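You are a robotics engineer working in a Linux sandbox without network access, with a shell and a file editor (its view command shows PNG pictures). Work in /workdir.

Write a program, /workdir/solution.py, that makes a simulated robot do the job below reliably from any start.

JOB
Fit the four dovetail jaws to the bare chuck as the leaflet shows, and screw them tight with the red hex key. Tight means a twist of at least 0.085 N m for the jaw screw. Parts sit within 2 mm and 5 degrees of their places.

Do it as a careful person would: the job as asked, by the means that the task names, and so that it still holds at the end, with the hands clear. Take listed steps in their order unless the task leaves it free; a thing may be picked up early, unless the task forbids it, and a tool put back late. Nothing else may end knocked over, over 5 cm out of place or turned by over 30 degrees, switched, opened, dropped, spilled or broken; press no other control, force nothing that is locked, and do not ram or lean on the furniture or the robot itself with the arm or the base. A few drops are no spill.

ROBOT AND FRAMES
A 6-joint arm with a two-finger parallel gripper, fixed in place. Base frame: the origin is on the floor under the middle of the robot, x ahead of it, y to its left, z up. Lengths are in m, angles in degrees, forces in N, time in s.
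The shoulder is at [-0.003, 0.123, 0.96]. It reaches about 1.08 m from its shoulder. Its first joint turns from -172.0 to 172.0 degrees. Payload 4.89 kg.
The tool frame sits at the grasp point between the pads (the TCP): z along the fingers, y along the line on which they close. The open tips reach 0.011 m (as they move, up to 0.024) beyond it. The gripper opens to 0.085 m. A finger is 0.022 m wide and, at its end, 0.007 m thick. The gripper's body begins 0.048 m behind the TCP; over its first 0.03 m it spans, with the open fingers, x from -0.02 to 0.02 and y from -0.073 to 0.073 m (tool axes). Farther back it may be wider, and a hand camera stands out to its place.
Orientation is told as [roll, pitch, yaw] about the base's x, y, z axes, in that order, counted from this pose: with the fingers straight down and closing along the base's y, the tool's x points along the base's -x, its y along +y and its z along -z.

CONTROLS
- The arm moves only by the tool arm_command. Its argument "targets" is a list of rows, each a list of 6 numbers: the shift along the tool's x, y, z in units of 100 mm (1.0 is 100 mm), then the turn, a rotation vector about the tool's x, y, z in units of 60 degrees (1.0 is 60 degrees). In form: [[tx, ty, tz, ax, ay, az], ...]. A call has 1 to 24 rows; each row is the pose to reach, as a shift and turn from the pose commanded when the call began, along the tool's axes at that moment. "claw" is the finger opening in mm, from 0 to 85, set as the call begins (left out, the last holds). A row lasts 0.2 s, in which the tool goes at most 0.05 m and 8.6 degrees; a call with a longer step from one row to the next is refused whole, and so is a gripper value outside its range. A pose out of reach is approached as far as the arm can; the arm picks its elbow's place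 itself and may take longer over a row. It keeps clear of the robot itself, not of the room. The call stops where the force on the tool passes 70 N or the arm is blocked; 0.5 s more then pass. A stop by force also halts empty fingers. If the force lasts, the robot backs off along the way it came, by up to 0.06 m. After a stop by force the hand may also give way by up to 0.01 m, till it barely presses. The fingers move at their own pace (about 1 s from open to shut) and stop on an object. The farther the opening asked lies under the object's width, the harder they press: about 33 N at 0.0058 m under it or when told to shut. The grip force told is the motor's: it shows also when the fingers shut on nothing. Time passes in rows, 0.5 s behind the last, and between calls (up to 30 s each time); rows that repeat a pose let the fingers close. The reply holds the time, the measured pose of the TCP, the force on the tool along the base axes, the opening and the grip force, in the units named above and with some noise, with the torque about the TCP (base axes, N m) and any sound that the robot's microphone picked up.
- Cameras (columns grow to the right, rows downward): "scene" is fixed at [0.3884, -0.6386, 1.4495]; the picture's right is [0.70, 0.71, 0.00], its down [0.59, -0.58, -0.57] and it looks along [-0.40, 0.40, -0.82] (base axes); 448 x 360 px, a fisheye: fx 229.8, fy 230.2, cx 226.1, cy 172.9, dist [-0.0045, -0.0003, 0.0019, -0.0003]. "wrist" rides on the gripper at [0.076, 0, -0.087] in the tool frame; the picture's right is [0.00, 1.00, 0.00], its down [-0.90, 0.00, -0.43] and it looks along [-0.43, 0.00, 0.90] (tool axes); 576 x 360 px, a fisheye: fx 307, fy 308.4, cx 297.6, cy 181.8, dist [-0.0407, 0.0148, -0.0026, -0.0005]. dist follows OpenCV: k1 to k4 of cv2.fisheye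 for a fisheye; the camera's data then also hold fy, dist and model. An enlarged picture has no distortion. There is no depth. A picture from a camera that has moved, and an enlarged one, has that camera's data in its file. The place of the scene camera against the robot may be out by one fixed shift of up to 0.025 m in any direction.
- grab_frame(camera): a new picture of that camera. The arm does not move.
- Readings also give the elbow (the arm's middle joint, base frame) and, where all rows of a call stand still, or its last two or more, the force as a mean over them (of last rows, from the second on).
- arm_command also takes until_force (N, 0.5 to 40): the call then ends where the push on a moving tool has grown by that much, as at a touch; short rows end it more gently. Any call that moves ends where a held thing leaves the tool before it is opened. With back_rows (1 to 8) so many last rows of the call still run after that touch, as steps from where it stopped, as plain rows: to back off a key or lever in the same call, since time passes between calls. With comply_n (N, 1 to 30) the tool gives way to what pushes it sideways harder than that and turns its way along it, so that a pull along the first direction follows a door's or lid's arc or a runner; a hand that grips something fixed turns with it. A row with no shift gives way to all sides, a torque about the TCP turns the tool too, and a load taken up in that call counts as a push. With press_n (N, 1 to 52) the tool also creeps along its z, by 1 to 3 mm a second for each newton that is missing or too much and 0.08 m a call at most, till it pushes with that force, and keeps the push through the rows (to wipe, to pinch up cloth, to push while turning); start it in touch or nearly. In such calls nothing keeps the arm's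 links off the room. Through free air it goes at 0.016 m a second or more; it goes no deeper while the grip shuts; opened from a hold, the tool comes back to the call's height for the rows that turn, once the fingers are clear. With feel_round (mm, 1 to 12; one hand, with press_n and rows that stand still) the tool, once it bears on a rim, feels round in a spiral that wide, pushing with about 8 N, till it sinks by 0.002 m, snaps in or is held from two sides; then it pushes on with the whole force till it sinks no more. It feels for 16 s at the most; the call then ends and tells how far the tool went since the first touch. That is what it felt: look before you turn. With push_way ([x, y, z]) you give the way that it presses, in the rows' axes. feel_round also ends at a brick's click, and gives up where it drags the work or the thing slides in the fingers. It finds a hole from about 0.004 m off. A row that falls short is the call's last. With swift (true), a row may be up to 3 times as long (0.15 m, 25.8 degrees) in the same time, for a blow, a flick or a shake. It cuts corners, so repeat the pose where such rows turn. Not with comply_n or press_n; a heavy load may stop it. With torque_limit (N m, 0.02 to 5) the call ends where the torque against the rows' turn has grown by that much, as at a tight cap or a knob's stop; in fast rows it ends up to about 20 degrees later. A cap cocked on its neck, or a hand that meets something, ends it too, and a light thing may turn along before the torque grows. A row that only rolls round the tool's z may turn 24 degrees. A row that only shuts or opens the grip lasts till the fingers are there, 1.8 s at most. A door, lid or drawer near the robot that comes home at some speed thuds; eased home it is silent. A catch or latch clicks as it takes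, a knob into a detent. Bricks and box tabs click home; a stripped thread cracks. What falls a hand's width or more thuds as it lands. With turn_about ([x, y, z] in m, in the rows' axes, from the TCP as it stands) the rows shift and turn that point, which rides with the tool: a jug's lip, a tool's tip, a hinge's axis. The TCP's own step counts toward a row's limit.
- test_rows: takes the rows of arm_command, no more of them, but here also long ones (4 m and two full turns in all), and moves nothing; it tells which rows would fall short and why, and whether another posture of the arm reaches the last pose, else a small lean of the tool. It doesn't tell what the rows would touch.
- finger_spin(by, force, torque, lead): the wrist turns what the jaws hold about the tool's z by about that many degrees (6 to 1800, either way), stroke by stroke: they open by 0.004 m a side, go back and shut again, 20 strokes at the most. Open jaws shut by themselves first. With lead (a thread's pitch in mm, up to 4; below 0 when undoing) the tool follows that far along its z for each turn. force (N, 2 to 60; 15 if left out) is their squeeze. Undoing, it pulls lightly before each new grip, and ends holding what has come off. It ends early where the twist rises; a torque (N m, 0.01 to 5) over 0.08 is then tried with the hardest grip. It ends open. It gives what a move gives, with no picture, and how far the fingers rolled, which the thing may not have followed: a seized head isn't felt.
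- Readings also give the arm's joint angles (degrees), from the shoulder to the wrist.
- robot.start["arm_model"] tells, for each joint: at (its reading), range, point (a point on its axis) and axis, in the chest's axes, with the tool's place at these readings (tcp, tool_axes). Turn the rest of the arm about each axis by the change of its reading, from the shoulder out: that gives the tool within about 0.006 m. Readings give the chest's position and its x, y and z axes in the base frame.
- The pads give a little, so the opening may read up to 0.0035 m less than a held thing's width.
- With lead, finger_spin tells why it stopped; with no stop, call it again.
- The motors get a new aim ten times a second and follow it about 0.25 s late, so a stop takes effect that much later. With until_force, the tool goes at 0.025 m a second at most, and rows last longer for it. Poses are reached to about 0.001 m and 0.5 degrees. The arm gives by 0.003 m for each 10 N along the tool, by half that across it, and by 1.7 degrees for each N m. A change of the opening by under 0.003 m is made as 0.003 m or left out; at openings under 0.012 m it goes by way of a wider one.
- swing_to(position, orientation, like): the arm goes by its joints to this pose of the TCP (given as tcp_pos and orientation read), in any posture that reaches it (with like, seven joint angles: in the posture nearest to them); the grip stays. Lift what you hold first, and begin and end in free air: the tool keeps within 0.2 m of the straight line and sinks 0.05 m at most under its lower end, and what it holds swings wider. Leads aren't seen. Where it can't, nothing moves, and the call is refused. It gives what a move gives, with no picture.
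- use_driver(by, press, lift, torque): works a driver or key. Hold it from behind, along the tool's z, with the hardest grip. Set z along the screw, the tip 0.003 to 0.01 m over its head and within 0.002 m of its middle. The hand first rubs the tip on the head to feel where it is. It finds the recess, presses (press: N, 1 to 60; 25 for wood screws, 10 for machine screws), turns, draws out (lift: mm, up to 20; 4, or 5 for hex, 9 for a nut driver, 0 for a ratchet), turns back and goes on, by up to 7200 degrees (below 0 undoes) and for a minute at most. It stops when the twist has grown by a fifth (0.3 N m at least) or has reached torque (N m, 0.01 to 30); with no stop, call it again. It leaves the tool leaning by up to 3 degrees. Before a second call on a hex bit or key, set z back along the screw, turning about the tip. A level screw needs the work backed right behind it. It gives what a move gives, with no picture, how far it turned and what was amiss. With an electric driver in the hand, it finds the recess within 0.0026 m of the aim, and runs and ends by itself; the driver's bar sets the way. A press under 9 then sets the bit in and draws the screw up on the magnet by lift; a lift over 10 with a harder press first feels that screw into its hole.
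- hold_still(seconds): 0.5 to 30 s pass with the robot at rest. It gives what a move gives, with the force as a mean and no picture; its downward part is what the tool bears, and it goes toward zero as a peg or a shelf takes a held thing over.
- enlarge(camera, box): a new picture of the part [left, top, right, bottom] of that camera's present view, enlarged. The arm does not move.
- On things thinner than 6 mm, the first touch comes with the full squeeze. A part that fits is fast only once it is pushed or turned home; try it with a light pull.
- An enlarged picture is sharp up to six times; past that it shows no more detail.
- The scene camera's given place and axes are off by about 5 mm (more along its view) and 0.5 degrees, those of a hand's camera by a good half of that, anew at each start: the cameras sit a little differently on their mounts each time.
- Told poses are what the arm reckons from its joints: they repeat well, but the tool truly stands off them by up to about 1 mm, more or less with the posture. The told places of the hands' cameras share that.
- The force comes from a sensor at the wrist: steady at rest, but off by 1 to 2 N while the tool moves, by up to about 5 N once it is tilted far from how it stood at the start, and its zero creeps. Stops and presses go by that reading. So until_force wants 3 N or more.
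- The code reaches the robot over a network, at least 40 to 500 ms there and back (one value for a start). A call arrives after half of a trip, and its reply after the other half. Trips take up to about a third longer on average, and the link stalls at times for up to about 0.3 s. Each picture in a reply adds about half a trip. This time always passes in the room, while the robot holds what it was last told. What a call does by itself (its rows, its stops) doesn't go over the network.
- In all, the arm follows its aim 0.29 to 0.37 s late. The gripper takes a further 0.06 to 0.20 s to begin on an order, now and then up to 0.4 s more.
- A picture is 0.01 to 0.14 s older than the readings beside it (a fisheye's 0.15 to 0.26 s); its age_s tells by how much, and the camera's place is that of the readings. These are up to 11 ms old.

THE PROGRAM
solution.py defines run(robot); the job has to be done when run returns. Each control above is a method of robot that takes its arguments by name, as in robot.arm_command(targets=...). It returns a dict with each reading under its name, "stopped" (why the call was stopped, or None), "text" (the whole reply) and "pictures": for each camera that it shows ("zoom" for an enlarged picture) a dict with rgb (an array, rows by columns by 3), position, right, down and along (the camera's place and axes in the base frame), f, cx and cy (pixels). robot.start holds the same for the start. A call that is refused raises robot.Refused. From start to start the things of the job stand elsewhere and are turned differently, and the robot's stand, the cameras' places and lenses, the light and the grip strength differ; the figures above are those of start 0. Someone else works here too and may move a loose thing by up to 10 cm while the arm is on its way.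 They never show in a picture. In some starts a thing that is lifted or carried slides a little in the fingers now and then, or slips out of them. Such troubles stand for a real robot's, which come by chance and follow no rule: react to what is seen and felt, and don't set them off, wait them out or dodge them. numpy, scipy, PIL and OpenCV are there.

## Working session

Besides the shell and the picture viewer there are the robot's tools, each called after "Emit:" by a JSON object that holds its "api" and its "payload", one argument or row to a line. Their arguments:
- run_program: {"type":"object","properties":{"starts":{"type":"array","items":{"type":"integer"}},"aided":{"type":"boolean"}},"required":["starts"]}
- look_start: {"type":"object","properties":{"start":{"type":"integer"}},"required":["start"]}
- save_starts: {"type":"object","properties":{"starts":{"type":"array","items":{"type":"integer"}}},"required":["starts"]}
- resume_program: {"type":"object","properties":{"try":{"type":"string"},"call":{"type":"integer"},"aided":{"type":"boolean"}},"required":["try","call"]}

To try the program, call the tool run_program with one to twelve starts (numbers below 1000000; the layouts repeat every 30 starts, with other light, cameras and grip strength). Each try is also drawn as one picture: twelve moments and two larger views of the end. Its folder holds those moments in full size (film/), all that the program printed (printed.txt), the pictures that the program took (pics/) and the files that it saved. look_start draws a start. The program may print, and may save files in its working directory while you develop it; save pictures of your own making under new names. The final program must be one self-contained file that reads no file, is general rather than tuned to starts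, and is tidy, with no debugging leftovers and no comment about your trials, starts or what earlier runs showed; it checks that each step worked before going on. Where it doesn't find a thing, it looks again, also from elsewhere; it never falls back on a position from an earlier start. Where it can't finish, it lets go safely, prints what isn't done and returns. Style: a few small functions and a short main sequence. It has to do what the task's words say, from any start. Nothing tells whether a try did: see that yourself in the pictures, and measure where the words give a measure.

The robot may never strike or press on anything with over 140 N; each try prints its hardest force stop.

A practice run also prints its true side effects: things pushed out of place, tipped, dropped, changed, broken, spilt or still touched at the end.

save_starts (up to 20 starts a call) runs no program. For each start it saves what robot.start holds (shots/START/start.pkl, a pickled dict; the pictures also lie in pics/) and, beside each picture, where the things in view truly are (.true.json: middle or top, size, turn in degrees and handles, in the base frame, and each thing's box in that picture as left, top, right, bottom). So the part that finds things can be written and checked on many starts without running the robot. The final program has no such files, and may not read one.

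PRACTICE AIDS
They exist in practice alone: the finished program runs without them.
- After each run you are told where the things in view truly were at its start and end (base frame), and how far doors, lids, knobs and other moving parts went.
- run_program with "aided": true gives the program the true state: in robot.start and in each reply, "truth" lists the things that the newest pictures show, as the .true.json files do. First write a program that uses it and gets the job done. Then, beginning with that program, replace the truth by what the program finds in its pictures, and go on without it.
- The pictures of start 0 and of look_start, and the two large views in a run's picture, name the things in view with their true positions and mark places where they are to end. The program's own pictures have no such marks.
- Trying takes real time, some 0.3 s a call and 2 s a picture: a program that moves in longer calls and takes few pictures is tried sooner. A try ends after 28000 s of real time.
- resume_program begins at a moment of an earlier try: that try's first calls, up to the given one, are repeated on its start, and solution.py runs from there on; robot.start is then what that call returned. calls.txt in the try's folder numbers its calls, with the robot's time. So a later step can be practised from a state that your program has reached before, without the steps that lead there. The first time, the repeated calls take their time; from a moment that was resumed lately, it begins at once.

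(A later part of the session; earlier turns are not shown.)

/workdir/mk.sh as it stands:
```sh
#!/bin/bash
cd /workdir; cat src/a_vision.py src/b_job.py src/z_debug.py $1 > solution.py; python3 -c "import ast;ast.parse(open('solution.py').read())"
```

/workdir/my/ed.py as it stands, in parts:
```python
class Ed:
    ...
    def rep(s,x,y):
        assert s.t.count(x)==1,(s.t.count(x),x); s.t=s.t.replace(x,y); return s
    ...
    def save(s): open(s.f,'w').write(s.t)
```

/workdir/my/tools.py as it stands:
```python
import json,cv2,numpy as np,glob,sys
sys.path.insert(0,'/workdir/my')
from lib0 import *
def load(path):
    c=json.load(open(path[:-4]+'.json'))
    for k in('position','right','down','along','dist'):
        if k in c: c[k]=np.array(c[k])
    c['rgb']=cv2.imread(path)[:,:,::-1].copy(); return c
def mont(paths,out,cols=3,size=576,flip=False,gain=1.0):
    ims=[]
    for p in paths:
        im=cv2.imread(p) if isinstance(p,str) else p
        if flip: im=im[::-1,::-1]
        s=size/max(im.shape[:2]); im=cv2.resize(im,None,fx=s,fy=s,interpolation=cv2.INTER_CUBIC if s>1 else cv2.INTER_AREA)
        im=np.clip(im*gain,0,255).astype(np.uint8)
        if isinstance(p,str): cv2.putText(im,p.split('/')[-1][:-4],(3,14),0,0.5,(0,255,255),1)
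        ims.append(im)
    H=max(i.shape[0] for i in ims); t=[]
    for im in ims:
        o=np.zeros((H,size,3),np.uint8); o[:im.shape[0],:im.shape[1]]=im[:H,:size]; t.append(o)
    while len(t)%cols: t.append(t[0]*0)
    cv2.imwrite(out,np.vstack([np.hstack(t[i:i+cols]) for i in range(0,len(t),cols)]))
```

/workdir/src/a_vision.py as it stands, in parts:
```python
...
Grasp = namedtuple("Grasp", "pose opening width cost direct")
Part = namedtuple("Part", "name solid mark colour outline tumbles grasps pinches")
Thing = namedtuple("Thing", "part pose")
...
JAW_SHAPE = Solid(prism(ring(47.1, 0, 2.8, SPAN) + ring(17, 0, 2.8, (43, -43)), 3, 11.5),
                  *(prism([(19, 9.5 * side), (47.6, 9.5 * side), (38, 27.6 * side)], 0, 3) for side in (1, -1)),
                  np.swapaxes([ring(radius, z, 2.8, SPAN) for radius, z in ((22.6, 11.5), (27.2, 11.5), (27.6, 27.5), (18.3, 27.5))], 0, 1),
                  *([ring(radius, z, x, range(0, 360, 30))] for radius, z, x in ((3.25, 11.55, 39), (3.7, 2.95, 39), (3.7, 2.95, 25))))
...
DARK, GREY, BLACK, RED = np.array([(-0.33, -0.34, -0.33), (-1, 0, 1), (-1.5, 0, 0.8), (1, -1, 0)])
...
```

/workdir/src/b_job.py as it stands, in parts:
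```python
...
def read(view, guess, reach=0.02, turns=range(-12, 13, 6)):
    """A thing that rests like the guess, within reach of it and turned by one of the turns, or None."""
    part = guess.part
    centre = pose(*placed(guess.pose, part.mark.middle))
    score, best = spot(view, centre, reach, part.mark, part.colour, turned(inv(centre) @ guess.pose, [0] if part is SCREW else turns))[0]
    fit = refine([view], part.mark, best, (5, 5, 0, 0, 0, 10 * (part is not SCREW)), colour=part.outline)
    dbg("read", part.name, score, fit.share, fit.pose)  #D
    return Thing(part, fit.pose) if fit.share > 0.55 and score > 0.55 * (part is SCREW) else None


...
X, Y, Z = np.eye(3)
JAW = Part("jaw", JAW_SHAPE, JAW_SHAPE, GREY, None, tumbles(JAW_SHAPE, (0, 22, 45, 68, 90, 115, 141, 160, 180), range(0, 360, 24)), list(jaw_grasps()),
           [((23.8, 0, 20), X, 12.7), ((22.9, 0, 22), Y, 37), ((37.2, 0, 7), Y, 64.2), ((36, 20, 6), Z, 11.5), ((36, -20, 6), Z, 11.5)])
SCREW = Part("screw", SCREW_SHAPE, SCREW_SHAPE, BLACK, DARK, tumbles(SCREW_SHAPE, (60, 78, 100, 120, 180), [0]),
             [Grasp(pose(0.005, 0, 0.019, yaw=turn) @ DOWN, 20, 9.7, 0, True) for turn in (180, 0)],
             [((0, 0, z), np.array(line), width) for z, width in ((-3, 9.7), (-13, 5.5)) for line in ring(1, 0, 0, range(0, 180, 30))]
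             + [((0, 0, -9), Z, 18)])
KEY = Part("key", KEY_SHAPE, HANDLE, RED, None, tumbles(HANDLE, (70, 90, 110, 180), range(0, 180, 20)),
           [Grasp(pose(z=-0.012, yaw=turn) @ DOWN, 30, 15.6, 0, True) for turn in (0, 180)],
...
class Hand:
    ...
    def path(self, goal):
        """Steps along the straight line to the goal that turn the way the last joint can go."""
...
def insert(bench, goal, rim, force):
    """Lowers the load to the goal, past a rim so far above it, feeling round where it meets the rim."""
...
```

```bash
cd /workdir && grep -h "read key" runs/019*/log.txt runs/020*/log.txt runs/021*/log.txt runs/022*/log.txt runs/018*/log.txt 2>/dev/null | awk '{print $6,$7}' | sort -n | awk '{printf "%s/%s  ", $1,$2} END {print ""}'; echo; grep -h "read jaw" runs/019*/log.txt runs/020*/log.txt runs/021*/log.txt runs/022*/log.txt 2>/dev/null | awk '{print $7"/"$6}' | sort -n | head -60 | tr '\n' ' '; echo; echo;  grep -h "read screw" runs/019*/log.txt runs/020*/log.txt runs/021*/log.txt runs/022*/log.txt 2>/dev/null | awk '$6>0.45 && $6<0.7 {print $6"/"$7}' | sort -n | tr '\n' ' '
```

```text
0.390/0.362  0.391/0.345  0.393/0.170  0.393/0.315  0.396/0.225  0.396/0.234  0.397/0.218  0.397/0.219  0.397/0.259  0.399/0.231  0.399/0.237  0.399/0.259  0.399/0.261  0.400/0.217  0.400/0.228  0.400/0.256  0.400/0.256  0.401/0.190  0.401/0.224  0.402/0.214  0.402/0.214  0.402/0.238  0.403/0.231  0.403/0.236  0.404/0.220  0.404/0.228  0.405/0.201  0.406/0.207  0.416/0.287  0.418/0.260  0.419/0.315  0.420/0.252  0.420/0.302  0.420/0.332  0.421/0.134  0.421/0.138  0.421/0.225  0.422/0.113  0.422/0.180  0.422/0.220  0.422/0.325  0.423/0.263  0.424/0.228  0.424/0.279  0.425/0.245  0.425/0.255  0.426/0.367  0.427/0.135  0.427/0.295  0.428/0.324  0.429/0.144  0.429/0.145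  0.429/0.160  0.429/0.171  0.429/0.178  0.430/0.134  0.430/0.333  0.431/0.140  0.431/0.151  0.431/0.154  0.432/0.096  0.434/0.129  0.434/0.153  0.435/0.124  0.448/0.188  0.450/0.178  0.450/0.194  0.450/0.208  0.450/0.219  0.451/0.192  0.453/0.244  0.454/0.174  0.454/0.225  0.454/0.261  0.462/0.194  0.462/0.221  0.463/0.173  0.463/0.189  0.463/0.201  0.463/0.216  0.463/0.232  0.464/0.159  0.464/0.188  0.464/0.193  0.464/0.196  0.464/0.199  0.464/0.204  0.464/0.224  0.465/0.194  0.466/0.168  0.467/0.205  0.467/0.211  0.467/0.272  0.468/0.166  0.469/0.223  0.469/0.224  0.469/0.229  0.470/0.245  0.471/0.196  0.471/0.209  0.472/0.241  0.473/0.168  0.474/0.221  0.477/0.179  0.477/0.412  0.488/0.177  0.488/0.199  0.489/0.162  0.490/0.167  0.492/0.161  0.492/0.174  0.495/0.146  0.495/0.152  0.497/0.162  0.498/0.149  0.499/0.162  0.501/0.220  0.504/0.223  0.504/0.229  0.543/0.211  0.543/0.259  0.545/0.211  0.545/0.211  0.546/0.184  0.546/0.185  0.546/0.187  0.546/0.188  0.547/0.228  0.548/0.218  0.549/0.216  0.550/0.212  0.571/0.286  0.592/0.511  0.603/0.342  0.604/0.538  0.643/0.437  0.646/0.576  0.647/0.261  0.649/0.319  0.649/0.476  0.654/0.218  0.660/0.374  0.662/0.395  0.663/0.428  0.668/0.306  0.669/0.396  0.670/0.304  0.670/0.476  0.671/0.400  0.671/0.500  0.675/0.416  0.677/0.383  0.677/0.392  0.678/0.422  0.681/0.383  0.706/0.574  0.720/0.370  0.738/0.368  0.759/0.954  0.759/0.954  0.766/0.625  0.781/1.000  0.793/1.000  0.800/1.000  0.803/0.950  0.804/1.000  0.805/1.000  0.807/1.000  0.807/1.000  0.808/0.989  0.814/1.000  0.815/1.000  0.815/1.000  0.817/1.000  0.818/0.876  0.819/1.000  0.820/1.000  0.821/1.000  0.821/1.000  0.822/0.887  0.824/0.947  0.825/0.950  0.826/1.000  0.827/1.000  0.827/1.000  0.830/0.642  0.859/0.674  0.870/0.878  0.871/0.532  0.871/0.811  0.881/0.793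  0.881/0.879  0.882/0.688  0.882/0.698  0.882/0.805  0.882/0.858  0.883/0.676  0.883/0.885  0.885/0.692  0.886/0.417  0.888/0.872  0.890/0.641  0.890/0.690  0.890/0.708  0.891/0.602  0.891/0.674  0.891/0.721  0.892/0.359  0.892/0.460  0.892/0.693  0.892/0.695  0.893/0.356  0.893/0.358  0.893/0.466  0.893/0.691  0.894/0.361  0.894/0.677  0.894/0.905  0.895/0.370  0.895/0.698  0.895/0.723  0.895/0.890  0.896/0.348  0.896/0.350  0.896/0.708  0.896/0.708  0.896/0.731  0.897/0.488  0.897/0.653  0.897/0.681  0.897/0.734  0.898/0.479  0.898/0.663  0.898/0.669  0.898/0.721  0.898/0.753  0.898/0.766  0.898/0.879  0.898/0.905  0.898/0.905  0.899/0.441  0.899/0.494  0.899/0.740  0.899/0.797  0.900/0.506  0.900/0.531  0.900/0.724  0.901/0.353  0.901/0.356  0.901/0.428  0.901/0.494  0.901/0.731  0.901/0.740  0.901/0.760  0.901/0.786  0.902/0.356  0.902/0.362  0.902/0.472  0.902/0.594  0.902/0.714  0.902/0.718  0.902/0.773  0.902/0.885  0.903/0.366  0.903/0.715  0.903/0.847  0.903/0.897  0.903/0.897  0.903/0.906  0.904/0.491  0.904/0.747  0.904/0.804  0.904/0.827  0.904/0.878  0.904/0.887  0.905/0.491  0.905/0.500  0.905/0.617  0.905/0.737  0.905/0.873  0.905/0.891  0.906/0.352  0.906/0.359  0.906/0.404  0.906/0.451  0.906/0.644  0.906/0.734  0.906/0.766  0.906/0.867  0.906/0.873  0.906/0.873  0.906/0.885  0.906/0.900  0.906/0.900  0.907/0.362  0.907/0.429  0.907/0.484  0.907/0.494  0.907/0.680  0.907/0.734  0.907/0.734  0.907/0.779  0.907/0.847  0.907/0.873  0.907/0.873  0.907/0.879  0.907/0.879  0.907/0.885  0.907/0.886  0.907/0.887  0.907/0.893  0.907/0.900  0.908/0.359  0.908/0.478  0.908/0.684  0.908/0.866  0.908/0.867  0.908/0.873  0.908/0.873  0.908/0.880  0.908/0.891  0.909/0.352  0.909/0.362  0.909/0.429  0.909/0.442  0.909/0.475  0.909/0.478  0.909/0.491  0.909/0.753  0.909/0.756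  0.909/0.779  0.909/0.879  0.909/0.886  0.909/0.931  0.910/0.466  0.910/0.483  0.910/0.484  0.910/0.488  0.910/0.488  0.910/0.491  0.910/0.545  0.910/0.727  0.910/0.747  0.910/0.748  0.910/0.753  0.910/0.760  0.910/0.792  0.910/0.859  0.911/0.386  0.911/0.423  0.911/0.454  0.911/0.498  0.911/0.734  0.911/0.747  0.911/0.773  0.912/0.656  0.912/0.683  0.912/0.752  0.912/0.766  0.912/0.846  0.912/0.878  0.912/0.879  0.912/0.885  0.912/0.957  0.913/0.438  0.913/0.643  0.913/0.740  0.913/0.747  0.913/0.879  0.913/0.893  0.914/0.362  0.914/0.462  0.914/0.483  0.914/0.484  0.914/0.773  0.914/0.773  0.914/0.792  0.914/0.897  0.914/0.905  0.914/1.000  0.915/0.332  0.915/0.372  0.915/0.634  0.915/0.711  0.915/0.711  0.916/0.495  0.916/0.701  0.916/0.786  0.917/0.346  0.917/0.359  0.917/0.717  0.918/0.371  0.918/0.464  0.918/0.576  0.918/0.673  0.918/0.717  0.918/0.927  0.919/0.622  0.919/0.628  0.919/0.744  0.919/0.845  0.920/0.378  0.920/0.417  0.920/0.904  0.921/0.730  0.922/1.000  0.923/0.485  0.923/0.692  0.924/0.438  0.925/0.488  0.925/0.674  0.926/0.417  0.929/0.465  0.932/0.482  0.934/1.000  0.935/0.485  0.935/0.491  0.936/0.467  0.937/0.494  0.937/0.745  0.940/0.474  0.943/0.742  0.944/0.755  0.945/0.755  

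0.113/0.532 0.116/0.572 0.120/0.534 0.120/0.584 0.121/0.532 0.121/0.532 0.122/0.531 0.126/0.542 0.126/0.557 0.127/0.537 0.128/0.539 0.129/0.532 0.130/0.560 0.132/0.526 0.136/0.556 0.136/0.581 0.137/0.528 0.140/0.532 0.140/0.532 0.141/0.532 0.141/0.541 0.144/0.541 0.144/0.543 0.144/0.571 0.144/0.583 0.144/0.585 0.144/0.586 0.146/0.564 0.148/0.533 0.148/0.586 0.149/0.502 0.150/0.561 0.151/0.518 0.151/0.523 0.151/0.526 0.152/0.583 0.152/0.584 0.152/0.592 0.156/0.558 0.157/0.487 0.157/0.544 0.158/0.519 0.158/0.558 0.158/0.560 0.158/0.597 0.159/0.574 0.160/0.527 0.160/0.532 0.160/0.558 0.160/0.580 0.161/0.516 0.161/0.518 0.161/0.520 0.162/0.557 0.162/0.558 0.162/0.560 0.162/0.561 0.162/0.572 0.165/0.595 0.165/0.597 

0.454/0.705 0.474/0.650 0.477/0.615 0.479/0.575 0.480/0.600 0.481/0.513 0.485/0.590 0.520/0.667 0.520/0.694 0.522/0.667 0.523/0.639 0.524/0.611 0.537/0.556 0.543/0.722 0.545/0.556 0.545/0.639 0.546/0.583 0.554/0.686 0.555/0.750 0.647/0.785 0.652/0.754 0.655/0.846 0.663/0.828 0.668/0.825 0.675/0.844 0.676/0.875 0.679/0.400 0.680/0.859 0.682/0.844 0.684/0.891 0.688/0.844 0.692/0.859 0.696/0.841 0.697/0.825 0.697/0.855 0.699/0.812 0.699/0.841 
```

```bash
cd /workdir && for d in runs/019* runs/020* runs/021* runs/022*; do echo -n "$d: "; grep -h "read key" $d/log.txt | awk '$6>0.58{printf "%.2f/%.2f ", $6,$7}' | cut -c1-330; echo; done
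```

```text
runs/019_start10: 0.91/0.68 0.91/0.68 0.82/1.00 

runs/019_start11: 0.89/0.67 0.89/0.69 0.82/0.89 0.82/0.88 0.89/0.68 

runs/019_start12: 0.91/0.64 0.92/0.62 0.83/1.00 0.92/0.63 

runs/019_start14: 0.88/0.68 0.89/0.69 0.81/1.00 0.81/1.00 0.87/0.53 0.90/0.89 

runs/019_start15: 0.89/0.69 0.90/0.68 0.80/0.95 0.82/0.95 0.89/0.42 0.90/0.44 0.92/0.42 0.92/0.33 0.93/0.49 0.90/0.36 0.91/0.46 0.90/0.49 0.90/0.35 0.91/0.42 0.94/0.48 0.89/0.36 0.91/0.43 0.91/0.48 0.89/0.36 0.91/0.40 0.94/0.47 0.91/0.36 0.90/0.43 0.94/0.49 0.90/0.36 0.93/0.42 0.91/0.50 0.90/0.35 0.93/0.47 0.92/0.49 0.90/0.37 0.92/0.44 0.94/0.47 

runs/019_start16: 
runs/019_start17: 0.94/0.76 0.94/0.74 0.94/0.76 0.81/1.00 0.82/1.00 0.80/1.00 0.83/1.00 0.79/1.00 0.80/1.00 0.94/0.74 

runs/019_start18: 0.91/0.68 0.90/0.70 0.81/1.00 0.82/1.00 0.90/0.47 0.90/0.49 0.90/0.37 0.91/0.45 0.91/0.49 0.91/0.36 0.91/0.47 0.91/0.48 0.92/0.37 0.91/0.49 0.91/0.48 0.92/0.37 0.91/0.50 0.91/0.49 0.92/0.35 0.91/0.45 0.91/0.48 0.92/0.38 0.91/0.47 0.91/0.49 0.91/0.36 0.91/0.44 0.91/0.48 0.91/0.36 0.90/0.48 0.91/0.49 0.91/0.39 0.89/0.46 0.91/0.48 

runs/019_start19: 0.93/0.67 0.92/0.70 0.83/1.00 0.65/0.48 0.66/0.37 0.64/0.44 0.66/0.40 0.72/0.37 

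runs/019_start4: 0.88/0.70 0.88/0.69 0.82/1.00 0.78/1.00 0.82/1.00 0.89/0.60 

runs/019_start6: 0.91/0.64 0.91/0.66 0.91/0.62 

runs/019_start8: 0.90/0.66 0.89/0.64 0.90/0.67 0.82/0.95 0.90/0.65 

runs/020_start16: 0.90/0.77 0.91/0.96 

runs/020_start30: 0.92/0.79 0.91/0.79 0.90/0.91 

runs/020_start33: 0.65/0.58 0.59/0.51 0.91/0.76 0.60/0.54 0.91/0.75 

runs/020_start34: 0.87/0.88 0.91/1.00 

runs/020_start35: 
runs/020_start38: 0.91/0.74 0.91/0.75 0.88/0.88 

runs/020_start39: 0.91/0.89 0.92/0.93 0.90/0.91 

runs/020_start41: 0.88/0.81 0.87/0.81 0.88/0.79 

runs/020_start42: 0.92/0.84 0.91/0.93 

runs/020_start44: 0.88/0.89 0.89/0.87 0.88/0.86 0.91/0.91 

runs/020_start46: 0.91/0.75 0.91/0.75 0.91/0.73 0.91/0.73 0.91/0.76 0.91/0.78 0.91/0.75 0.91/0.75 0.91/0.78 0.91/0.74 

runs/020_start48: 0.90/0.80 0.90/0.80 0.89/0.91 

runs/021_start16: 0.91/0.77 0.91/0.77 0.91/0.79 0.91/0.77 0.91/0.77 0.91/0.77 

runs/021_start31: 0.91/0.89 0.90/0.88 0.91/0.90 0.90/0.90 0.91/0.85 0.90/0.90 0.91/0.89 0.91/0.88 0.90/0.89 0.91/0.89 0.91/0.89 0.91/0.89 0.92/0.90 

runs/021_start32: 0.91/0.87 0.91/0.90 0.91/0.87 0.90/0.89 0.91/0.85 0.91/0.87 0.91/0.90 0.91/0.89 0.91/0.87 0.91/0.87 0.91/0.90 0.90/0.83 0.91/0.87 0.91/0.87 0.91/0.87 0.91/0.88 0.91/0.87 0.90/0.85 0.91/0.89 

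runs/021_start35: 0.92/0.71 0.92/0.73 0.92/0.69 0.92/0.67 0.92/0.71 0.92/0.72 0.92/0.72 

runs/021_start36: 0.90/0.71 0.90/0.75 0.91/0.73 0.90/0.79 0.89/0.71 0.90/0.71 0.89/0.69 0.90/0.76 0.90/0.77 0.92/1.00 0.67/0.40 0.67/0.50 0.67/0.31 0.65/0.32 0.68/0.38 0.68/0.42 0.67/0.30 0.67/0.40 0.65/0.22 0.68/0.42 0.68/0.39 0.67/0.48 0.66/0.43 0.65/0.26 0.68/0.38 

runs/021_start37: 0.91/0.88 0.91/0.86 0.91/0.89 0.90/0.91 0.91/0.88 0.91/0.88 0.91/0.89 0.91/0.88 0.91/0.87 0.90/0.88 0.91/0.88 

runs/022_start36: 0.89/0.72 0.90/0.71 0.90/0.75 0.91/0.73 0.91/0.73 0.91/0.75 0.93/1.00 0.71/0.57 
```

```bash
cd /workdir && grep -n -B3 "read key" runs/020_start33/log.txt | cut -c1-700 | head -50
```

```text
28-24 arm {'claw': 85, 'n': 1} t44.1 p[0.8297, 0.1049, 1.0997] o[-0.1, -0.3, -0.5] F[0.2, -0.2, -0.3] T[0.02, 0.03, 0.0] w0.0852 g0.1 j6 -1.7 !! mean force: [0.05, -0.19, -0.38]
29-25 gra {'camera': 'wrist'} jaw [0.685, -0.046, 0.753] y101.0 t0 z[0.74, 0.767]; jaw [0.658, 0.232, 0.753] y-116.0 t0 z[0.74, 0.767]; jaw [0.992, 0.078, 0.753] y14.0 t0 z[0.74, 0.767]; jaw [0.815, 0.234, 0.753] y-141.0 t0 z[0.74, 0.767]; screw [0.802, -0.072, 0.774] y-168.0 t0 z[0.765, 0.783]; screw [0.847, -0.062, 0.774] y-168.0 t0 z[0.765, 0.783]; key [0.99, -0.033, 0.797] y-78.0 t0 z[0.744, 0.85]; rack [0.893, -0.053, 0.758] y-78.0 t0 z[0.74, 0.777]
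30-26 enl {'camera': 'wrist', 'box': [164, 170, 260, 266]} jaw [0.685, -0.046, 0.753] y101.0 t0 z[0.74, 0.767]; jaw [0.658, 0.232, 0.753] y-116.0 t0 z[0.74, 0.767]; jaw [0.992, 0.078, 0.753] y14.0 t0 z[0.74, 0.767]; jaw [0.815, 0.234, 0.753] y-141.0 t0 z[0.74, 0.767]; screw [0.802, -0.072, 0.774] y-168.0 t0 z[0.765, 0.783]; screw [0.847, -0.062, 0.774] y-168.0 t0 z[0.765, 0.783]; screw [0.938, -0.044, 0.774] y-168.0 t0 z[0.765, 0.783]; key [0.99, -0.033, 0.797] y-78.0 t0 z[0.744, 0.85]; rack [0.893, -0.053, 0.758] y-78.0 t0 z[0.74, 0.777]
31:## 26 t44 read key 0.646 0.576 <986.0 -21.4 850.0 0.0 0.0 101.1>
--
67-52 arm {'claw': 85, 'n': 1} t86.5 p[0.83, 0.105, 1.1006] o[-0.1, 0.2, 0.1] F[0.1, -0.4, -0.7] T[0.06, 0.02, 0.0] w0.0848 g0.1 j6 -2.3 !! mean force: [0.09, -0.39, -0.62]
68-53 gra {'camera': 'wrist'} jaw [0.685, -0.046, 0.753] y101.0 t0 z[0.74, 0.767]; jaw [0.719, 0.201, 0.753] y-118.0 t0 z[0.74, 0.767]; jaw [0.992, 0.078, 0.753] y14.0 t0 z[0.74, 0.767]; jaw [0.815, 0.234, 0.753] y-141.0 t0 z[0.74, 0.767]; screw [0.802, -0.072, 0.774] y-168.0 t0 z[0.765, 0.783]; key [0.99, -0.033, 0.797] y-78.0 t0 z[0.744, 0.85]; rack [0.893, -0.053, 0.758] y-78.0 t0 z[0.74, 0.777]
69-54 enl {'camera': 'wrist', 'box': [163, 169, 259, 265]} jaw [0.685, -0.046, 0.753] y101.0 t0 z[0.74, 0.767]; jaw [0.719, 0.201, 0.753] y-118.0 t0 z[0.74, 0.767]; jaw [0.992, 0.078, 0.753] y14.0 t0 z[0.74, 0.767]; jaw [0.815, 0.234, 0.753] y-141.0 t0 z[0.74, 0.767]; screw [0.802, -0.072, 0.774] y-168.0 t0 z[0.765, 0.783]; screw [0.938, -0.044, 0.774] y-168.0 t0 z[0.765, 0.783]; key [0.99, -0.033, 0.797] y-78.0 t0 z[0.744, 0.85]; rack [0.893, -0.053, 0.758] y-78.0 t0 z[0.74, 0.777]
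70:## 54 t86 read key 0.592 0.511 <985.4 -18.2 850.0 0.0 0.0 100.8>
--
83-61 arm {'n': 6} t96.5 p[0.6502, 0.1058, 1.0987] o[0.0, -0.2, -0.4] F[0.4, -0.4, -0.2] T[0.07, 0.07, 0.01] w0.0848 g0.0 j6 -2.4
84-62 gra {'camera': 'wrist'} jaw [0.685, -0.046, 0.753] y101.0 t0 z[0.74, 0.767]; jaw [0.719, 0.201, 0.753] y-118.0 t0 z[0.74, 0.767]; jaw [0.992, 0.078, 0.753] y14.0 t0 z[0.74, 0.767]; jaw [0.815, 0.234, 0.753] y-141.0 t0 z[0.74, 0.767]; screw [0.802, -0.072, 0.774] y-168.0 t0 z[0.765, 0.783]; rack [0.893, -0.053, 0.758] y-78.0 t0 z[0.74, 0.777]
85-63 enl {'camera': 'wrist', 'box': [173, 256, 269, 352]} jaw [0.685, -0.046, 0.753] y101.0 t0 z[0.74, 0.767]; jaw [0.719, 0.201, 0.753] y-118.0 t0 z[0.74, 0.767]; jaw [0.992, 0.078, 0.753] y14.0 t0 z[0.74, 0.767]; jaw [0.815, 0.234, 0.753] y-141.0 t0 z[0.74, 0.767]; screw [0.938, -0.044, 0.774] y-168.0 t0 z[0.765, 0.783]; rack [0.893, -0.053, 0.758] y-78.0 t0 z[0.74, 0.777]
86:## 63 t96 read key 0.909 0.756 <986.2 -32.7 850.0 0.0 0.0 100.5>
--
201-155 arm {'claw': 85, 'n': 1} t275.6 p[0.8298, 0.1038, 1.0997] o[0.3, -0.2, -0.1] F[0.1, 0.2, 0.0] T[-0.02, 0.02, 0.01] w0.0852 g0.0 j6 -2.2 !! mean force: [0.31, -0.13, -0.16]
202-156 gra {'camera': 'wrist'} jaw [0.83, 0.107, 0.829] y90.0 t0 z[0.815, 0.842]; jaw [0.83, 0.042, 0.829] y-90.0 t0 z[0.815, 0.842]; jaw [0.992, 0.078, 0.753] y14.0 t0 z[0.74, 0.767]; jaw [0.862, 0.075, 0.829] y0.0 t0 z[0.815, 0.842]; screw [0.802, -0.072, 0.774] y-168.0 t0 z[0.765, 0.783]; key [0.99, -0.033, 0.797] y-78.0 t0 z[0.744, 0.85]; rack [0.893, -0.053, 0.758] y-78.0 t0 z[0.74, 0.777]
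203-157 enl {'camera': 'wrist', 'box': [165, 170, 261, 266]} jaw [0.83, 0.107, 0.829] y90.0 t0 z[0.815, 0.842]; jaw [0.83, 0.042, 0.829] y-90.0 t0 z[0.815, 0.842]; jaw [0.992, 0.078, 0.753] y14.0 t0 z[0.74, 0.767]; jaw [0.862, 0.075, 0.829] y0.0 t0 z[0.815, 0.842]; screw [0.802, -0.072, 0.774] y-168.0 t0 z[0.765, 0.783]; screw [0.938, -0.044, 0.774] y-168.0 t0 z[0.765, 0.783]; key [0.99, -0.033, 0.797] y-78.0 t0 z[0.744, 0.85]; rack [0.893, -0.053, 0.758] y-78.0 t0 z[0.74, 0.777]
204:## 157 t276 read key 0.604 0.538 <985.9 -19.4 850.0 0.0 0.0 100.9>
--
215-163 arm {'n': 6} t283.2 p[0.6495, 0.1057, 1.1] o[-0.1, 0.1, -0.1] F[1.0, -0.4, 0.1] T[0.05, 0.14, 0.02] w0.0852 g0.2 j6 -2.6
216-164 gra {'camera': 'wrist'} jaw [0.83, 0.107, 0.829] y90.0 t0 z[0.815, 0.842]; jaw [0.83, 0.042, 0.829] y-90.0 t0 z[0.815, 0.842]; jaw [0.992, 0.078, 0.753] y14.0 t0 z[0.74, 0.767]; jaw [0.862, 0.075, 0.829] y0.0 t0 z[0.815, 0.842]; screw [0.847, -0.062, 0.774] y-168.0 t0 z[0.765, 0.783]; screw [0.893, -0.053, 0.774] y-168.0 t0 z[0.765, 0.783]; screw [0.938, -0.044, 0.774] y-168.0 t0 z[0.765, 0.783]
217-165 enl {'camera': 'wrist', 'box': [173, 256, 269, 352]} jaw [0.83, 0.107, 0.829] y90.0 t0 z[0.815, 0.842]; jaw [0.83, 0.042, 0.829] y-90.0 t0 z[0.815, 0.842]; jaw [0.992, 0.078, 0.753] y14.0 t0 z[0.74, 0.767]; jaw [0.862, 0.075, 0.829] y0.0 t0 z[0.815, 0.842]; screw [0.938, -0.044, 0.774] y-168.0 t0 z[0.765, 0.783]
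218:## 165 t283 read key 0.912 0.752 <986.2 -32.7 850.0 0.0 0.0 100.3>
```

```bash
cd /workdir && cat my/ed.py; head -3 runs/022_start36/calls.txt | cut -c1-200; wc -l runs/022_start36/calls.txt; tail -30 runs/022_start36/calls.txt | cut -c1-160; cat my/lg.py; cat my/pv.py
```

```text
class Ed:
    def __init__(s,f): s.f='/workdir/src/'+f; s.t=open(s.f).read()
    def rep(s,x,y):
        assert s.t.count(x)==1,(s.t.count(x),x); s.t=s.t.replace(x,y); return s
    def between(s,a,b,y):
        assert s.t.count(a)==1,(s.t.count(a),a); i=s.t.index(a); j=s.t.index(b,i+1) if b else len(s.t); s.t=s.t[:i]+y+s.t[j:]; return s
    def save(s): open(s.f,'w').write(s.t)
1 0.1 s grab_frame
2 1.7 s arm_command
3 1.8 s grab_frame
989 runs/022_start36/calls.txt
960 1926.3 s arm_command
961 1927.7 s arm_command
962 1929.2 s arm_command
963 1931.2 s arm_command
964 1932.7 s arm_command
965 1933.7 s arm_command
966 1933.8 s enlarge
967 1934.9 s arm_command
968 1937.9 s arm_command
969 1938.0 s enlarge
970 1940.7 s arm_command
971 1940.8 s enlarge
972 1943.6 s arm_command
973 1944.6 s arm_command
974 1945.7 s arm_command
975 1946.7 s arm_command
976 1948.8 s arm_command
977 1950.2 s arm_command
978 1951.6 s arm_command
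979 1951.7 s enlarge
980 1953.0 s arm_command
981 1954.3 s arm_command
982 1955.7 s arm_command
983 1955.7 s grab_frame
984 1957.6 s arm_command
985 1959.2 s arm_command
986 1959.3 s grab_frame
987 1961.7 s arm_command
988 1961.8 s grab_frame
989 1962.5 s enlarge
import sys,re
run,a,b=sys.argv[1],int(sys.argv[2]),int(sys.argv[3]); W=int(sys.argv[4]) if len(sys.argv)>4 else 260
import glob; run=glob.glob('/workdir/runs/'+run+'*')[0] if not '_' in run else '/workdir/runs/'+run
for l in open(run+'/log.txt'):
    m=re.match(r'(## )?(\d+)',l)
    if m and a<=int(m[2])<=b:
        l=re.sub(r'mean force: \[[^]]*\]( \| )?','',l); l=l.replace('the force on the tool changed by as much as was asked; the commanded pose now lies on the row\'s line, as far along as the tool got','TOUCH')
        l=re.sub(r"'camera': 'wrist',? ?|'box': \[[^]]*\]",'',l); l=l.replace(', ',',').replace("'",'').replace(' !! \n','\n')
        print(l.rstrip()[:W])
import sys,re,os,glob
sys.path.insert(0,'/workdir/my')
from tools import *
def picmap(run):
    calls=[int(l.split()[0]) for l in open(run+'/log.txt') if re.match(r'\d+ (enl|gra)',l)]
    pics=[p for p in sorted(glob.glob(run+'/pics/*.png'),key=lambda p:int(os.path.basename(p).split('_')[0])) if not os.path.basename(p).startswith('000')]
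    return dict(zip(calls,pics[-len(calls):]))
def rundir(r): return glob.glob('/workdir/runs/'+r+'*')[0] if not '_' in r else '/workdir/runs/'+r
if __name__=='__main__':
    # pv.py cols size run:a-b run:c,d
    cols,size=int(sys.argv[1]),int(sys.argv[2]); ims=[]
    for spec in sys.argv[3:]:
        r,cs=spec.split(':'); m=picmap(rundir(r))
        for c in cs.split(','):
            a,b=(c.split('-')*2)[:2] if '-' in c else (c,c)
            for k in m:
                if int(a)<=k<=int(b):
                    im=cv2.imread(m[k]); im=np.clip(im*(110/max(60,im.mean())),0,255).astype(np.uint8); cv2.putText(im,f"{r.split('start')[-1]}:{k}",(4,26),0,0.9,(0,255,255),2); ims.append(im)
    mont(ims,'/workdir/my/v.png',cols=cols,size=size)
```

```bash
cd /workdir && cat > /tmp/e.py <<'EOF'
import sys; sys.path.insert(0,'/workdir/my')
from ed import Ed
Ed('a_vision.py').rep('"name solid mark colour outline tumbles grasps pinches"','"name solid mark colour outline likeness tumbles grasps pinches"').save()
e=Ed('b_job.py')
e.rep("score > 0.55 * (part is SCREW)","score > part.likeness")
e.rep('JAW = Part("jaw", JAW_SHAPE, JAW_SHAPE, GREY, None, tumbles','JAW = Part("jaw", JAW_SHAPE, JAW_SHAPE, GREY, None, 0, tumbles')
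e.rep('BLACK, DARK, tumbles','BLACK, DARK, 0.6, tumbles')
e.rep('RED, None, tumbles','RED, None, 0.76, tumbles')
e.save()
EOF
python3 /tmp/e.py && python3 my/mkresume.py 021_start36 640 "step(bench,None,key_is_back,put_key_back);;drop_key(bench,0.10);;drop_key(bench,0.25)" && ./mk.sh my/resume.py && tail -5 solution.py && grep -h "read key" runs/020*/log.txt runs/021*/log.txt runs/022*/log.txt | awk '$7>0.9{print $6"/"$7}' | sort -n | head; grep -h "read key" runs/019*/log.txt | awk '$7>0.85{print $6"/"$7}' | sort -n | head -20 | tr '\n' ' '; grep -n "HANDLE" src_v3/*.py | head
```

```text
def _run(robot):
    bench = restore(robot)
    step(bench,None,key_is_back,put_key_back)
    drop_key(bench,0.10)
    drop_key(bench,0.25)
0.894/0.905
0.898/0.905
0.898/0.905
0.903/0.906
0.909/0.931
0.912/0.957
0.914/0.905
0.914/1.000
0.918/0.927
0.920/0.904
0.781/1.000 0.793/1.000 0.800/1.000 0.803/0.950 0.804/1.000 0.807/1.000 0.814/1.000 0.815/1.000 0.815/1.000 0.817/1.000 0.818/0.876 0.819/1.000 0.820/1.000 0.821/1.000 0.821/1.000 0.822/0.887 0.824/0.947 0.825/0.950 0.826/1.000 0.827/1.000 src_v3/a_vision.py:148:HANDLE = Solid(handle_loft(), [ring(5.1, -38), ring(8, -16)])
src_v3/b_job.py:28:KEY = Part("key", KEY_SHAPE, HANDLE, RED, None, [Grasp(pose(z=-0.012, yaw=turn) @ DOWN, 30, 15.6, 0, True) for turn in (0, 180)])
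src_v3/b_job.py:238:            matches = spot(view, raised(self.frame, RACK_Z + 0.08 - BENCH_Z), 0.33, HANDLE, RED, turned(pose(), range(0, 180, 6)), 2)
```

```bash
cd /workdir && grep -n -A12 "^def read" src_v3/b_job.py; grep -n -A14 "^def last_look" src_v3/b_job.py; grep -n "LOOK =" src_v3/a_vision.py; grep -h -B1 "read key 0.7[89]" runs/019*/log.txt | cut -c1-150
```

```text
6:def read(view, guess, reach=0.02, turns=range(-12, 13, 6)):
7-    """A thing that rests like the guess, within reach of it and turned by one of the turns, or None."""
8-    part = guess.part
9-    centre = pose(*placed(guess.pose, part.mark.middle))
10-    score, best = spot(view, centre, reach, part.mark, part.colour, turned(inv(centre) @ guess.pose, [0] if part is SCREW else turns))[0]
11-    fit = refine([view], part.solid, best, (5, 5, 0, 0, 0, 10 * (part is not SCREW)), colour=part.outline)
12-    dbg("read", part.name, score, fit.share, fit.pose)  #D
13-    return Thing(part, fit.pose) if fit.share > 0.55 and score > 0.55 * (part is SCREW) else None
14-
15-
16-# ---------------------------------------------------------------- parts and how to hold them
17-
18-def jaw_grasps():
21:LOOK = 0.09                                      # a last look is taken from this far back
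623 enl {'camera': 'wrist', 'box': [228, 79, 364, 215]} jaw [0.78, 0.092, 0.829] y-89.0 t0 z[0.815, 0.842]; jaw [0.78, 0.158, 0.829] y89.0 t0 z[0.815,
## 623 t1603 read key 0.793 1.000 <920.8 -42.6 850.0 0.0 0.0 83.9>
--
417 enl {'camera': 'wrist', 'box': [229, 79, 364, 215]} jaw [0.812, 0.075, 0.829] y1.0 t0 z[0.815, 0.842]; jaw [0.747, 0.074, 0.829] y-179.0 t0 z[0.81
## 417 t950 read key 0.781 1.000 <787.3 -57.3 850.0 0.0 0.0 98.9>
```

Emit:
{"api": "resume_program", "payload": {
  "try": "022_start36",
  "call": 984,
  "aided": true
}}

```text
start 36: the program ran to its end; ended at 17412 s after 8321 calls; force stops 0; side effects: cj key on the floor; picture: runs/023_start36/film.png
truly, at the start (base frame, m): dovetail jaw middle [0.921, 0.209, 0.753], turned 95.0 degrees; dovetail jaw middle [0.651, 0.257, 0.753], turned -35.0 degrees; dovetail jaw middle [0.674, 0.405, 0.753], turned -64.0 degrees; dovetail jaw middle [0.762, 0.432, 0.753], turned 135.0 degrees; jaw screw middle [0.629, 0.07, 0.774], turned 172.0 degrees; jaw screw middle [0.675, 0.064, 0.774], turned 172.0 degrees; jaw screw middle [0.72, 0.058, 0.774], turned 172.0 degrees; jaw screw middle [0.766, 0.052, 0.774], turned 172.0 degrees; purpleheart ring box middle [0.62, -0.135, 0.76], turned -90.0 degrees; postal carton left bottom flap middle [0.645, -0.27, 0.748], turned to 0.0 degrees (shut 90.0, open 0.0); walnut napkin ring middle [0.705, -0.135, 0.756], turned -90.0 degrees; miniature volcano bowl middle [0.62, -0.05, 0.751], turned -70.0 degrees; postal carton front bottom flap middle [0.641, -0.3, 0.742], turned to 0.0 degrees (shut 90.0, open 0.0); cherry egg cup middle [0.705, -0.05, 0.76], turned -90.0 degrees; postal carton left wall middle [0.73, -0.27, 0.748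], turned to 2.0 degrees (shut 90.0, open 0.0); address label middle [0.85, -0.1, 0.815], turned -90.0 degrees
truly, at the end (base frame, m): dovetail jaw middle [0.78, 0.257, 0.829], turned 90.0 degrees; dovetail jaw middle [0.78, 0.193, 0.829], turned -91.0 degrees; dovetail jaw middle [0.748, 0.225, 0.829], turned -180.0 degrees; dovetail jaw middle [0.813, 0.225, 0.829], turned 0.0 degrees; screw rack middle [0.718, 0.058, 0.758], turned -98.0 degrees; miniature volcano bowl middle [0.62, -0.05, 0.751], turned -70.0 degrees; cherry egg cup middle [0.705, -0.05, 0.76], turned -90.0 degrees; purpleheart ring box middle [0.62, -0.135, 0.76], turned -90.0 degrees; walnut napkin ring middle [0.705, -0.135, 0.756], turned -90.0 degrees
truly, parts that move: postal carton left bottom flap turns from 90 (shut) to 0 (open) degrees: 0 at the start, 0 to 0 on the way, 0 at the end; postal carton front bottom flap turns from 90 (shut) to 0 (open) degrees: 0 at the start, 0 to 0 on the way, 0 at the end; postal carton left wall turns from 90 (shut) to 0 (open) degrees: 2 at the start, 2 to 2 on the way, 2 at the end; postal carton left top flap turns from 90 (shut) to 0 (open) degrees: 0 at the start, 0 to 0 on the way, 0 at the end; postal carton front top flap turns from 90 (shut) to 0 (open) degrees: 0 at the start, 0 to 0 on the way, 0 at the end
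Trying again: the key slipped out of the fingers.
Trying again: no key can be grasped.
Trying again: no key can be grasped.
Trying again: stopped in row 4: the held thing left the tool; the commanded pose is now the measured one.
Trying again: no key can be grasped.
Trying again: the key slipped out of the fingers.
Trying again: the key slipped out of the fingers.
Trying again: no key can be grasped.
Trying again: the key slipped out of the fingers.
Trying again: stopped in row 4: the held thing left the tool; the commanded pose is now the measured one.
Trying again: no key can be grasped.
Trying again: no key can be grasped.
Trying again: the key slipped out of the fingers.
Trying again: no key can be grasped.
Trying again: no key can be grasped.
Trying again: the key slipped out of the fingers.
Trying again: the key slipped out of the fingers.
Trying again: no key can be grasped.
Trying again: no key can be grasped.
Trying again: the key slipped out of the fingers.
Trying again: no key can be grasped.
Trying again: no key can be grasped.
Trying again: the key slipped out of the fingers.
Trying again: no key can be grasped.
Trying again: no key can be grasped.
Trying again: the key slipped out of the fingers.
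Trying again: no key can be grasped.
Trying again: no key can be grasped.
Trying again: no key can be grasped.
Trying again: no key can be grasped.
Trying again: no key can be grasped.
Trying again: stopped in row 4: the held thing left the tool; the commanded pose is now the measured one.
Trying again: no key can be grasped.
Trying again: no key can be grasped.
Trying again: no key can be grasped.
Trying again: the key slipped out of the fingers.
```

```bash
cd /workdir; ls runs/023_start36; grep "^##" runs/023_start36/log.txt | grep -v " read " | cut -c1-200 | head -70
```

```text
calls.txt
film
film.png
log.txt
pics
printed.txt
solution.py
## 28 t1973 study key 0.897 (0.680 0.810 0.670 0.820 0.810 0.820 0.810 0.670 0.820 0.540 0.510 0.800)
## 28 t1973 hunt key (0.695 0.158 0.748) 0.824 <716.3 157.5 748.2 90.9 0.1 87.0> 90.912 0.740
## 28 t1973 plan key 30.450 <716.3 157.5 748.2 90.9 0.1 87.0> <706.7 127.0 766.7 -180.0 0.0 -93.0> 27.600 90.001
## 31 t1999 key hole 0.839 <1.6 0.5 0.0 0.0 0.0 -0.0>
## 43 t2014 measure key (0.490 0.490) <1.8 0.3 -5.6 0.1 3.0 -0.4>
## 43 t2014 homes () 90.000
## 43 t2014 park key -1.654 <567.4 225.8 747.9 90.0 -0.0 -90.2> 90.000
## 75 t2064 study key 0.900 (0.820 0.820 0.840 0.840 0.840 0.830 0.630 0.840 0.830 0.520 0.630 0.840)
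## 75 t2064 hunt key (0.586 0.223 0.748) 0.842 <567.2 224.1 748.8 89.0 1.0 -90.5> 88.997 0.740
## 75 t2064 plan key 22.766 <567.2 224.1 748.8 89.0 1.0 -90.5> <573.5 224.0 760.0 -180.0 40.0 179.5> 83 48.997
## 78 t2090 key hole 0.841 <0.0 -0.2 0.0 0.0 0.0 -0.0>
## 91 t2108 measure key (0.880 0.880) <1.4 0.1 -0.7 0.2 -0.9 0.1>
## 91 t2108 homes (inf inf) 49.942
## 91 t2108 park key -1.964 <567.4 225.8 747.9 90.0 -0.3 -90.2> 49.942
## 121 t2151 study key 0.892 (0.620 0.620 0.700 0.690 0.690 0.650 0.690 0.630 0.690 0.610 0.470 0.620)
## 121 t2151 hunt key (0.589 0.223 0.748) 0.703 <569.5 225.6 749.5 89.3 2.7 -90.1> 89.340 0.740
## 121 t2151 plan key 22.889 <569.5 225.6 749.5 89.3 2.7 -90.1> <575.8 225.6 760.7 180.0 40.0 179.9> 83 49.339
## 124 t2176 key hole 0.839 <0.0 0.2 0.0 0.0 0.0 -0.0>
## 134 t2191 measure key (0.890 0.890) <4.2 0.1 2.4 -0.3 -1.6 -0.2>
## 134 t2191 homes (inf inf) 50.945
## 134 t2191 park key -1.962 <567.4 225.8 748.0 90.0 0.4 -90.2> 50.945
## 165 t2233 study key 0.906 (0.830 0.810 0.800 0.820 0.830 0.800 0.820 0.690 0.780 0.470 0.760 0.820)
## 165 t2233 hunt key (0.586 0.223 0.748) 0.828 <568.4 225.0 746.2 88.7 -1.7 -90.7> 88.675 0.737
## 165 t2233 plan key 22.774 <568.4 225.0 749.0 88.7 -1.7 -90.7> <574.7 224.9 760.2 180.0 40.0 179.3> 83 48.675
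## 168 t2259 key hole 0.839 <0.0 0.2 0.0 0.0 0.0 -0.0>
## 181 t2277 measure key (0.860 0.860) <2.4 0.1 2.0 0.1 -1.1 -0.0>
## 181 t2277 homes (inf inf) 49.748
## 181 t2277 park key -1.964 <567.4 225.8 747.9 90.0 -0.2 -90.2> 49.748
## 183 t2280 MISHAP the key slipped out of the fingers
## 207 t2310 study key 0.819 (0.840 0.220 0.300 0.290 0.330 0.220 0.290 0.250 0.270 0.220 0.270 0.230)
## 207 t2310 hunt key (0.544 0.213 0.748) 0.838 <555.1 217.3 741.6 -179.8 0.4 96.0> 179.596 0.742
## 207 t2310 plan key 35.793 <555.1 217.3 741.6 -179.8 0.4 96.0> <553.4 217.2 761.0 -180.0 40.0 -174.0> 83 139.837
## 210 t2337 key hole 0.839 <0.0 -0.2 0.0 0.0 0.0 -0.0>
## 223 t2355 measure key (0.860 0.860) <2.8 0.4 3.5 -0.1 1.2 -0.2>
## 223 t2355 homes () 138.667
## 223 t2355 park key 12.361 <573.9 225.8 745.3 -118.7 -0.1 89.9> 138.667
## 254 t2396 study key 0.906 (0.770 0.770 0.790 0.790 0.800 0.700 0.600 0.780 0.790 0.690 0.690 0.410)
## 254 t2396 hunt key (0.605 0.222 0.748) 0.797 <587.6 224.8 747.9 88.6 1.0 -90.3> 88.583 0.739
## 254 t2396 plan key 22.723 <587.6 224.8 748.6 88.6 1.0 -90.3> <593.9 224.8 759.8 -180.0 40.0 179.7> 83 48.582
## 257 t2422 key hole 0.839 <-0.2 0.2 0.0 0.0 0.0 -0.0>
## 270 t2441 measure key (0.870 0.870) <1.6 0.2 -0.6 0.3 -1.0 -0.4>
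## 270 t2441 homes (inf inf) 49.589
## 270 t2441 park key -1.963 <567.4 225.8 748.0 90.0 -0.4 -90.2> 49.589
## 302 t2483 study key 0.902 (0.800 0.800 0.790 0.800 0.800 0.800 0.800 0.630 0.790 0.800 0.780 0.470)
## 302 t2483 hunt key (0.586 0.223 0.748) 0.803 <569.0 225.3 748.8 88.7 2.3 -90.2> 88.690 0.739
## 302 t2483 plan key 22.806 <569.0 225.3 749.3 88.7 2.3 -90.2> <575.4 225.3 760.5 180.0 40.0 179.8> 83 48.689
## 305 t2509 key hole 0.841 <0.3 -0.2 0.0 0.0 0.0 -0.0>
## 318 t2528 measure key (0.860 0.860) <1.5 0.1 0.2 0.1 -1.1 0.2>
## 318 t2528 homes (inf inf) 49.810
## 318 t2528 park key -1.965 <567.4 225.8 747.9 90.0 -0.1 -90.2> 49.810
## 348 t2569 study key 0.903 (0.840 0.810 0.840 0.840 0.840 0.840 0.630 0.830 0.840 0.650 0.840 0.530)
## 348 t2569 hunt key (0.586 0.223 0.748) 0.844 <568.8 225.2 747.9 88.7 0.8 -90.4> 88.731 0.739
## 348 t2569 plan key 22.731 <568.8 225.2 748.5 88.7 0.8 -90.4> <575.2 225.2 759.7 180.0 40.0 179.6> 83 48.730
## 351 t2595 key hole 0.842 <0.0 0.0 0.0 0.0 0.0 -0.0>
## 362 t2611 measure key (0.520 0.890) <-0.3 0.2 2.0 -0.1 7.0 0.0>
## 362 t2611 homes (inf inf) 41.741
## 362 t2611 park key -1.966 <567.4 225.8 747.9 90.0 0.1 -90.2> 41.741
## 392 t2654 study key 0.901 (0.850 0.850 0.810 0.820 0.800 0.810 0.670 0.810 0.820 0.580 0.830 0.530)
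## 392 t2654 hunt key (0.586 0.223 0.748) 0.853 <567.7 224.6 747.7 89.0 -0.3 -90.2> 88.979 0.740
## 392 t2654 plan key 22.727 <567.7 224.6 748.2 89.0 -0.3 -90.2> <574.0 224.5 759.4 -180.0 40.0 179.8> 83 48.979
## 395 t2680 key hole 0.839 <0.0 -0.2 0.0 0.0 0.0 -0.0>
## 408 t2698 measure key (0.670 0.870) <-0.9 0.2 2.5 0.0 8.2 0.0>
## 408 t2698 homes (inf inf) 40.815
## 408 t2698 park key -1.966 <567.4 225.8 747.9 90.0 -0.0 -90.2> 40.815
## 438 t2741 study key 0.906 (0.850 0.870 0.860 0.870 0.870 0.670 0.860 0.870 0.870 0.850 0.480 0.860)
## 438 t2741 hunt key (0.586 0.223 0.748) 0.870 <568.9 224.7 748.4 88.7 0.1 -90.3> 88.703 0.740
## 438 t2741 plan key 22.691 <568.9 224.7 748.4 88.7 0.1 -90.3> <575.2 224.7 759.6 -180.0 40.0 179.7> 83 48.703
## 441 t2766 key hole 0.843 <-0.2 0.3 0.0 0.0 0.0 -0.0>
## 454 t2784 measure key (0.560 0.900) <0.9 0.2 0.1 0.3 -0.5 0.1>
## 454 t2784 homes (inf inf) 49.227
```

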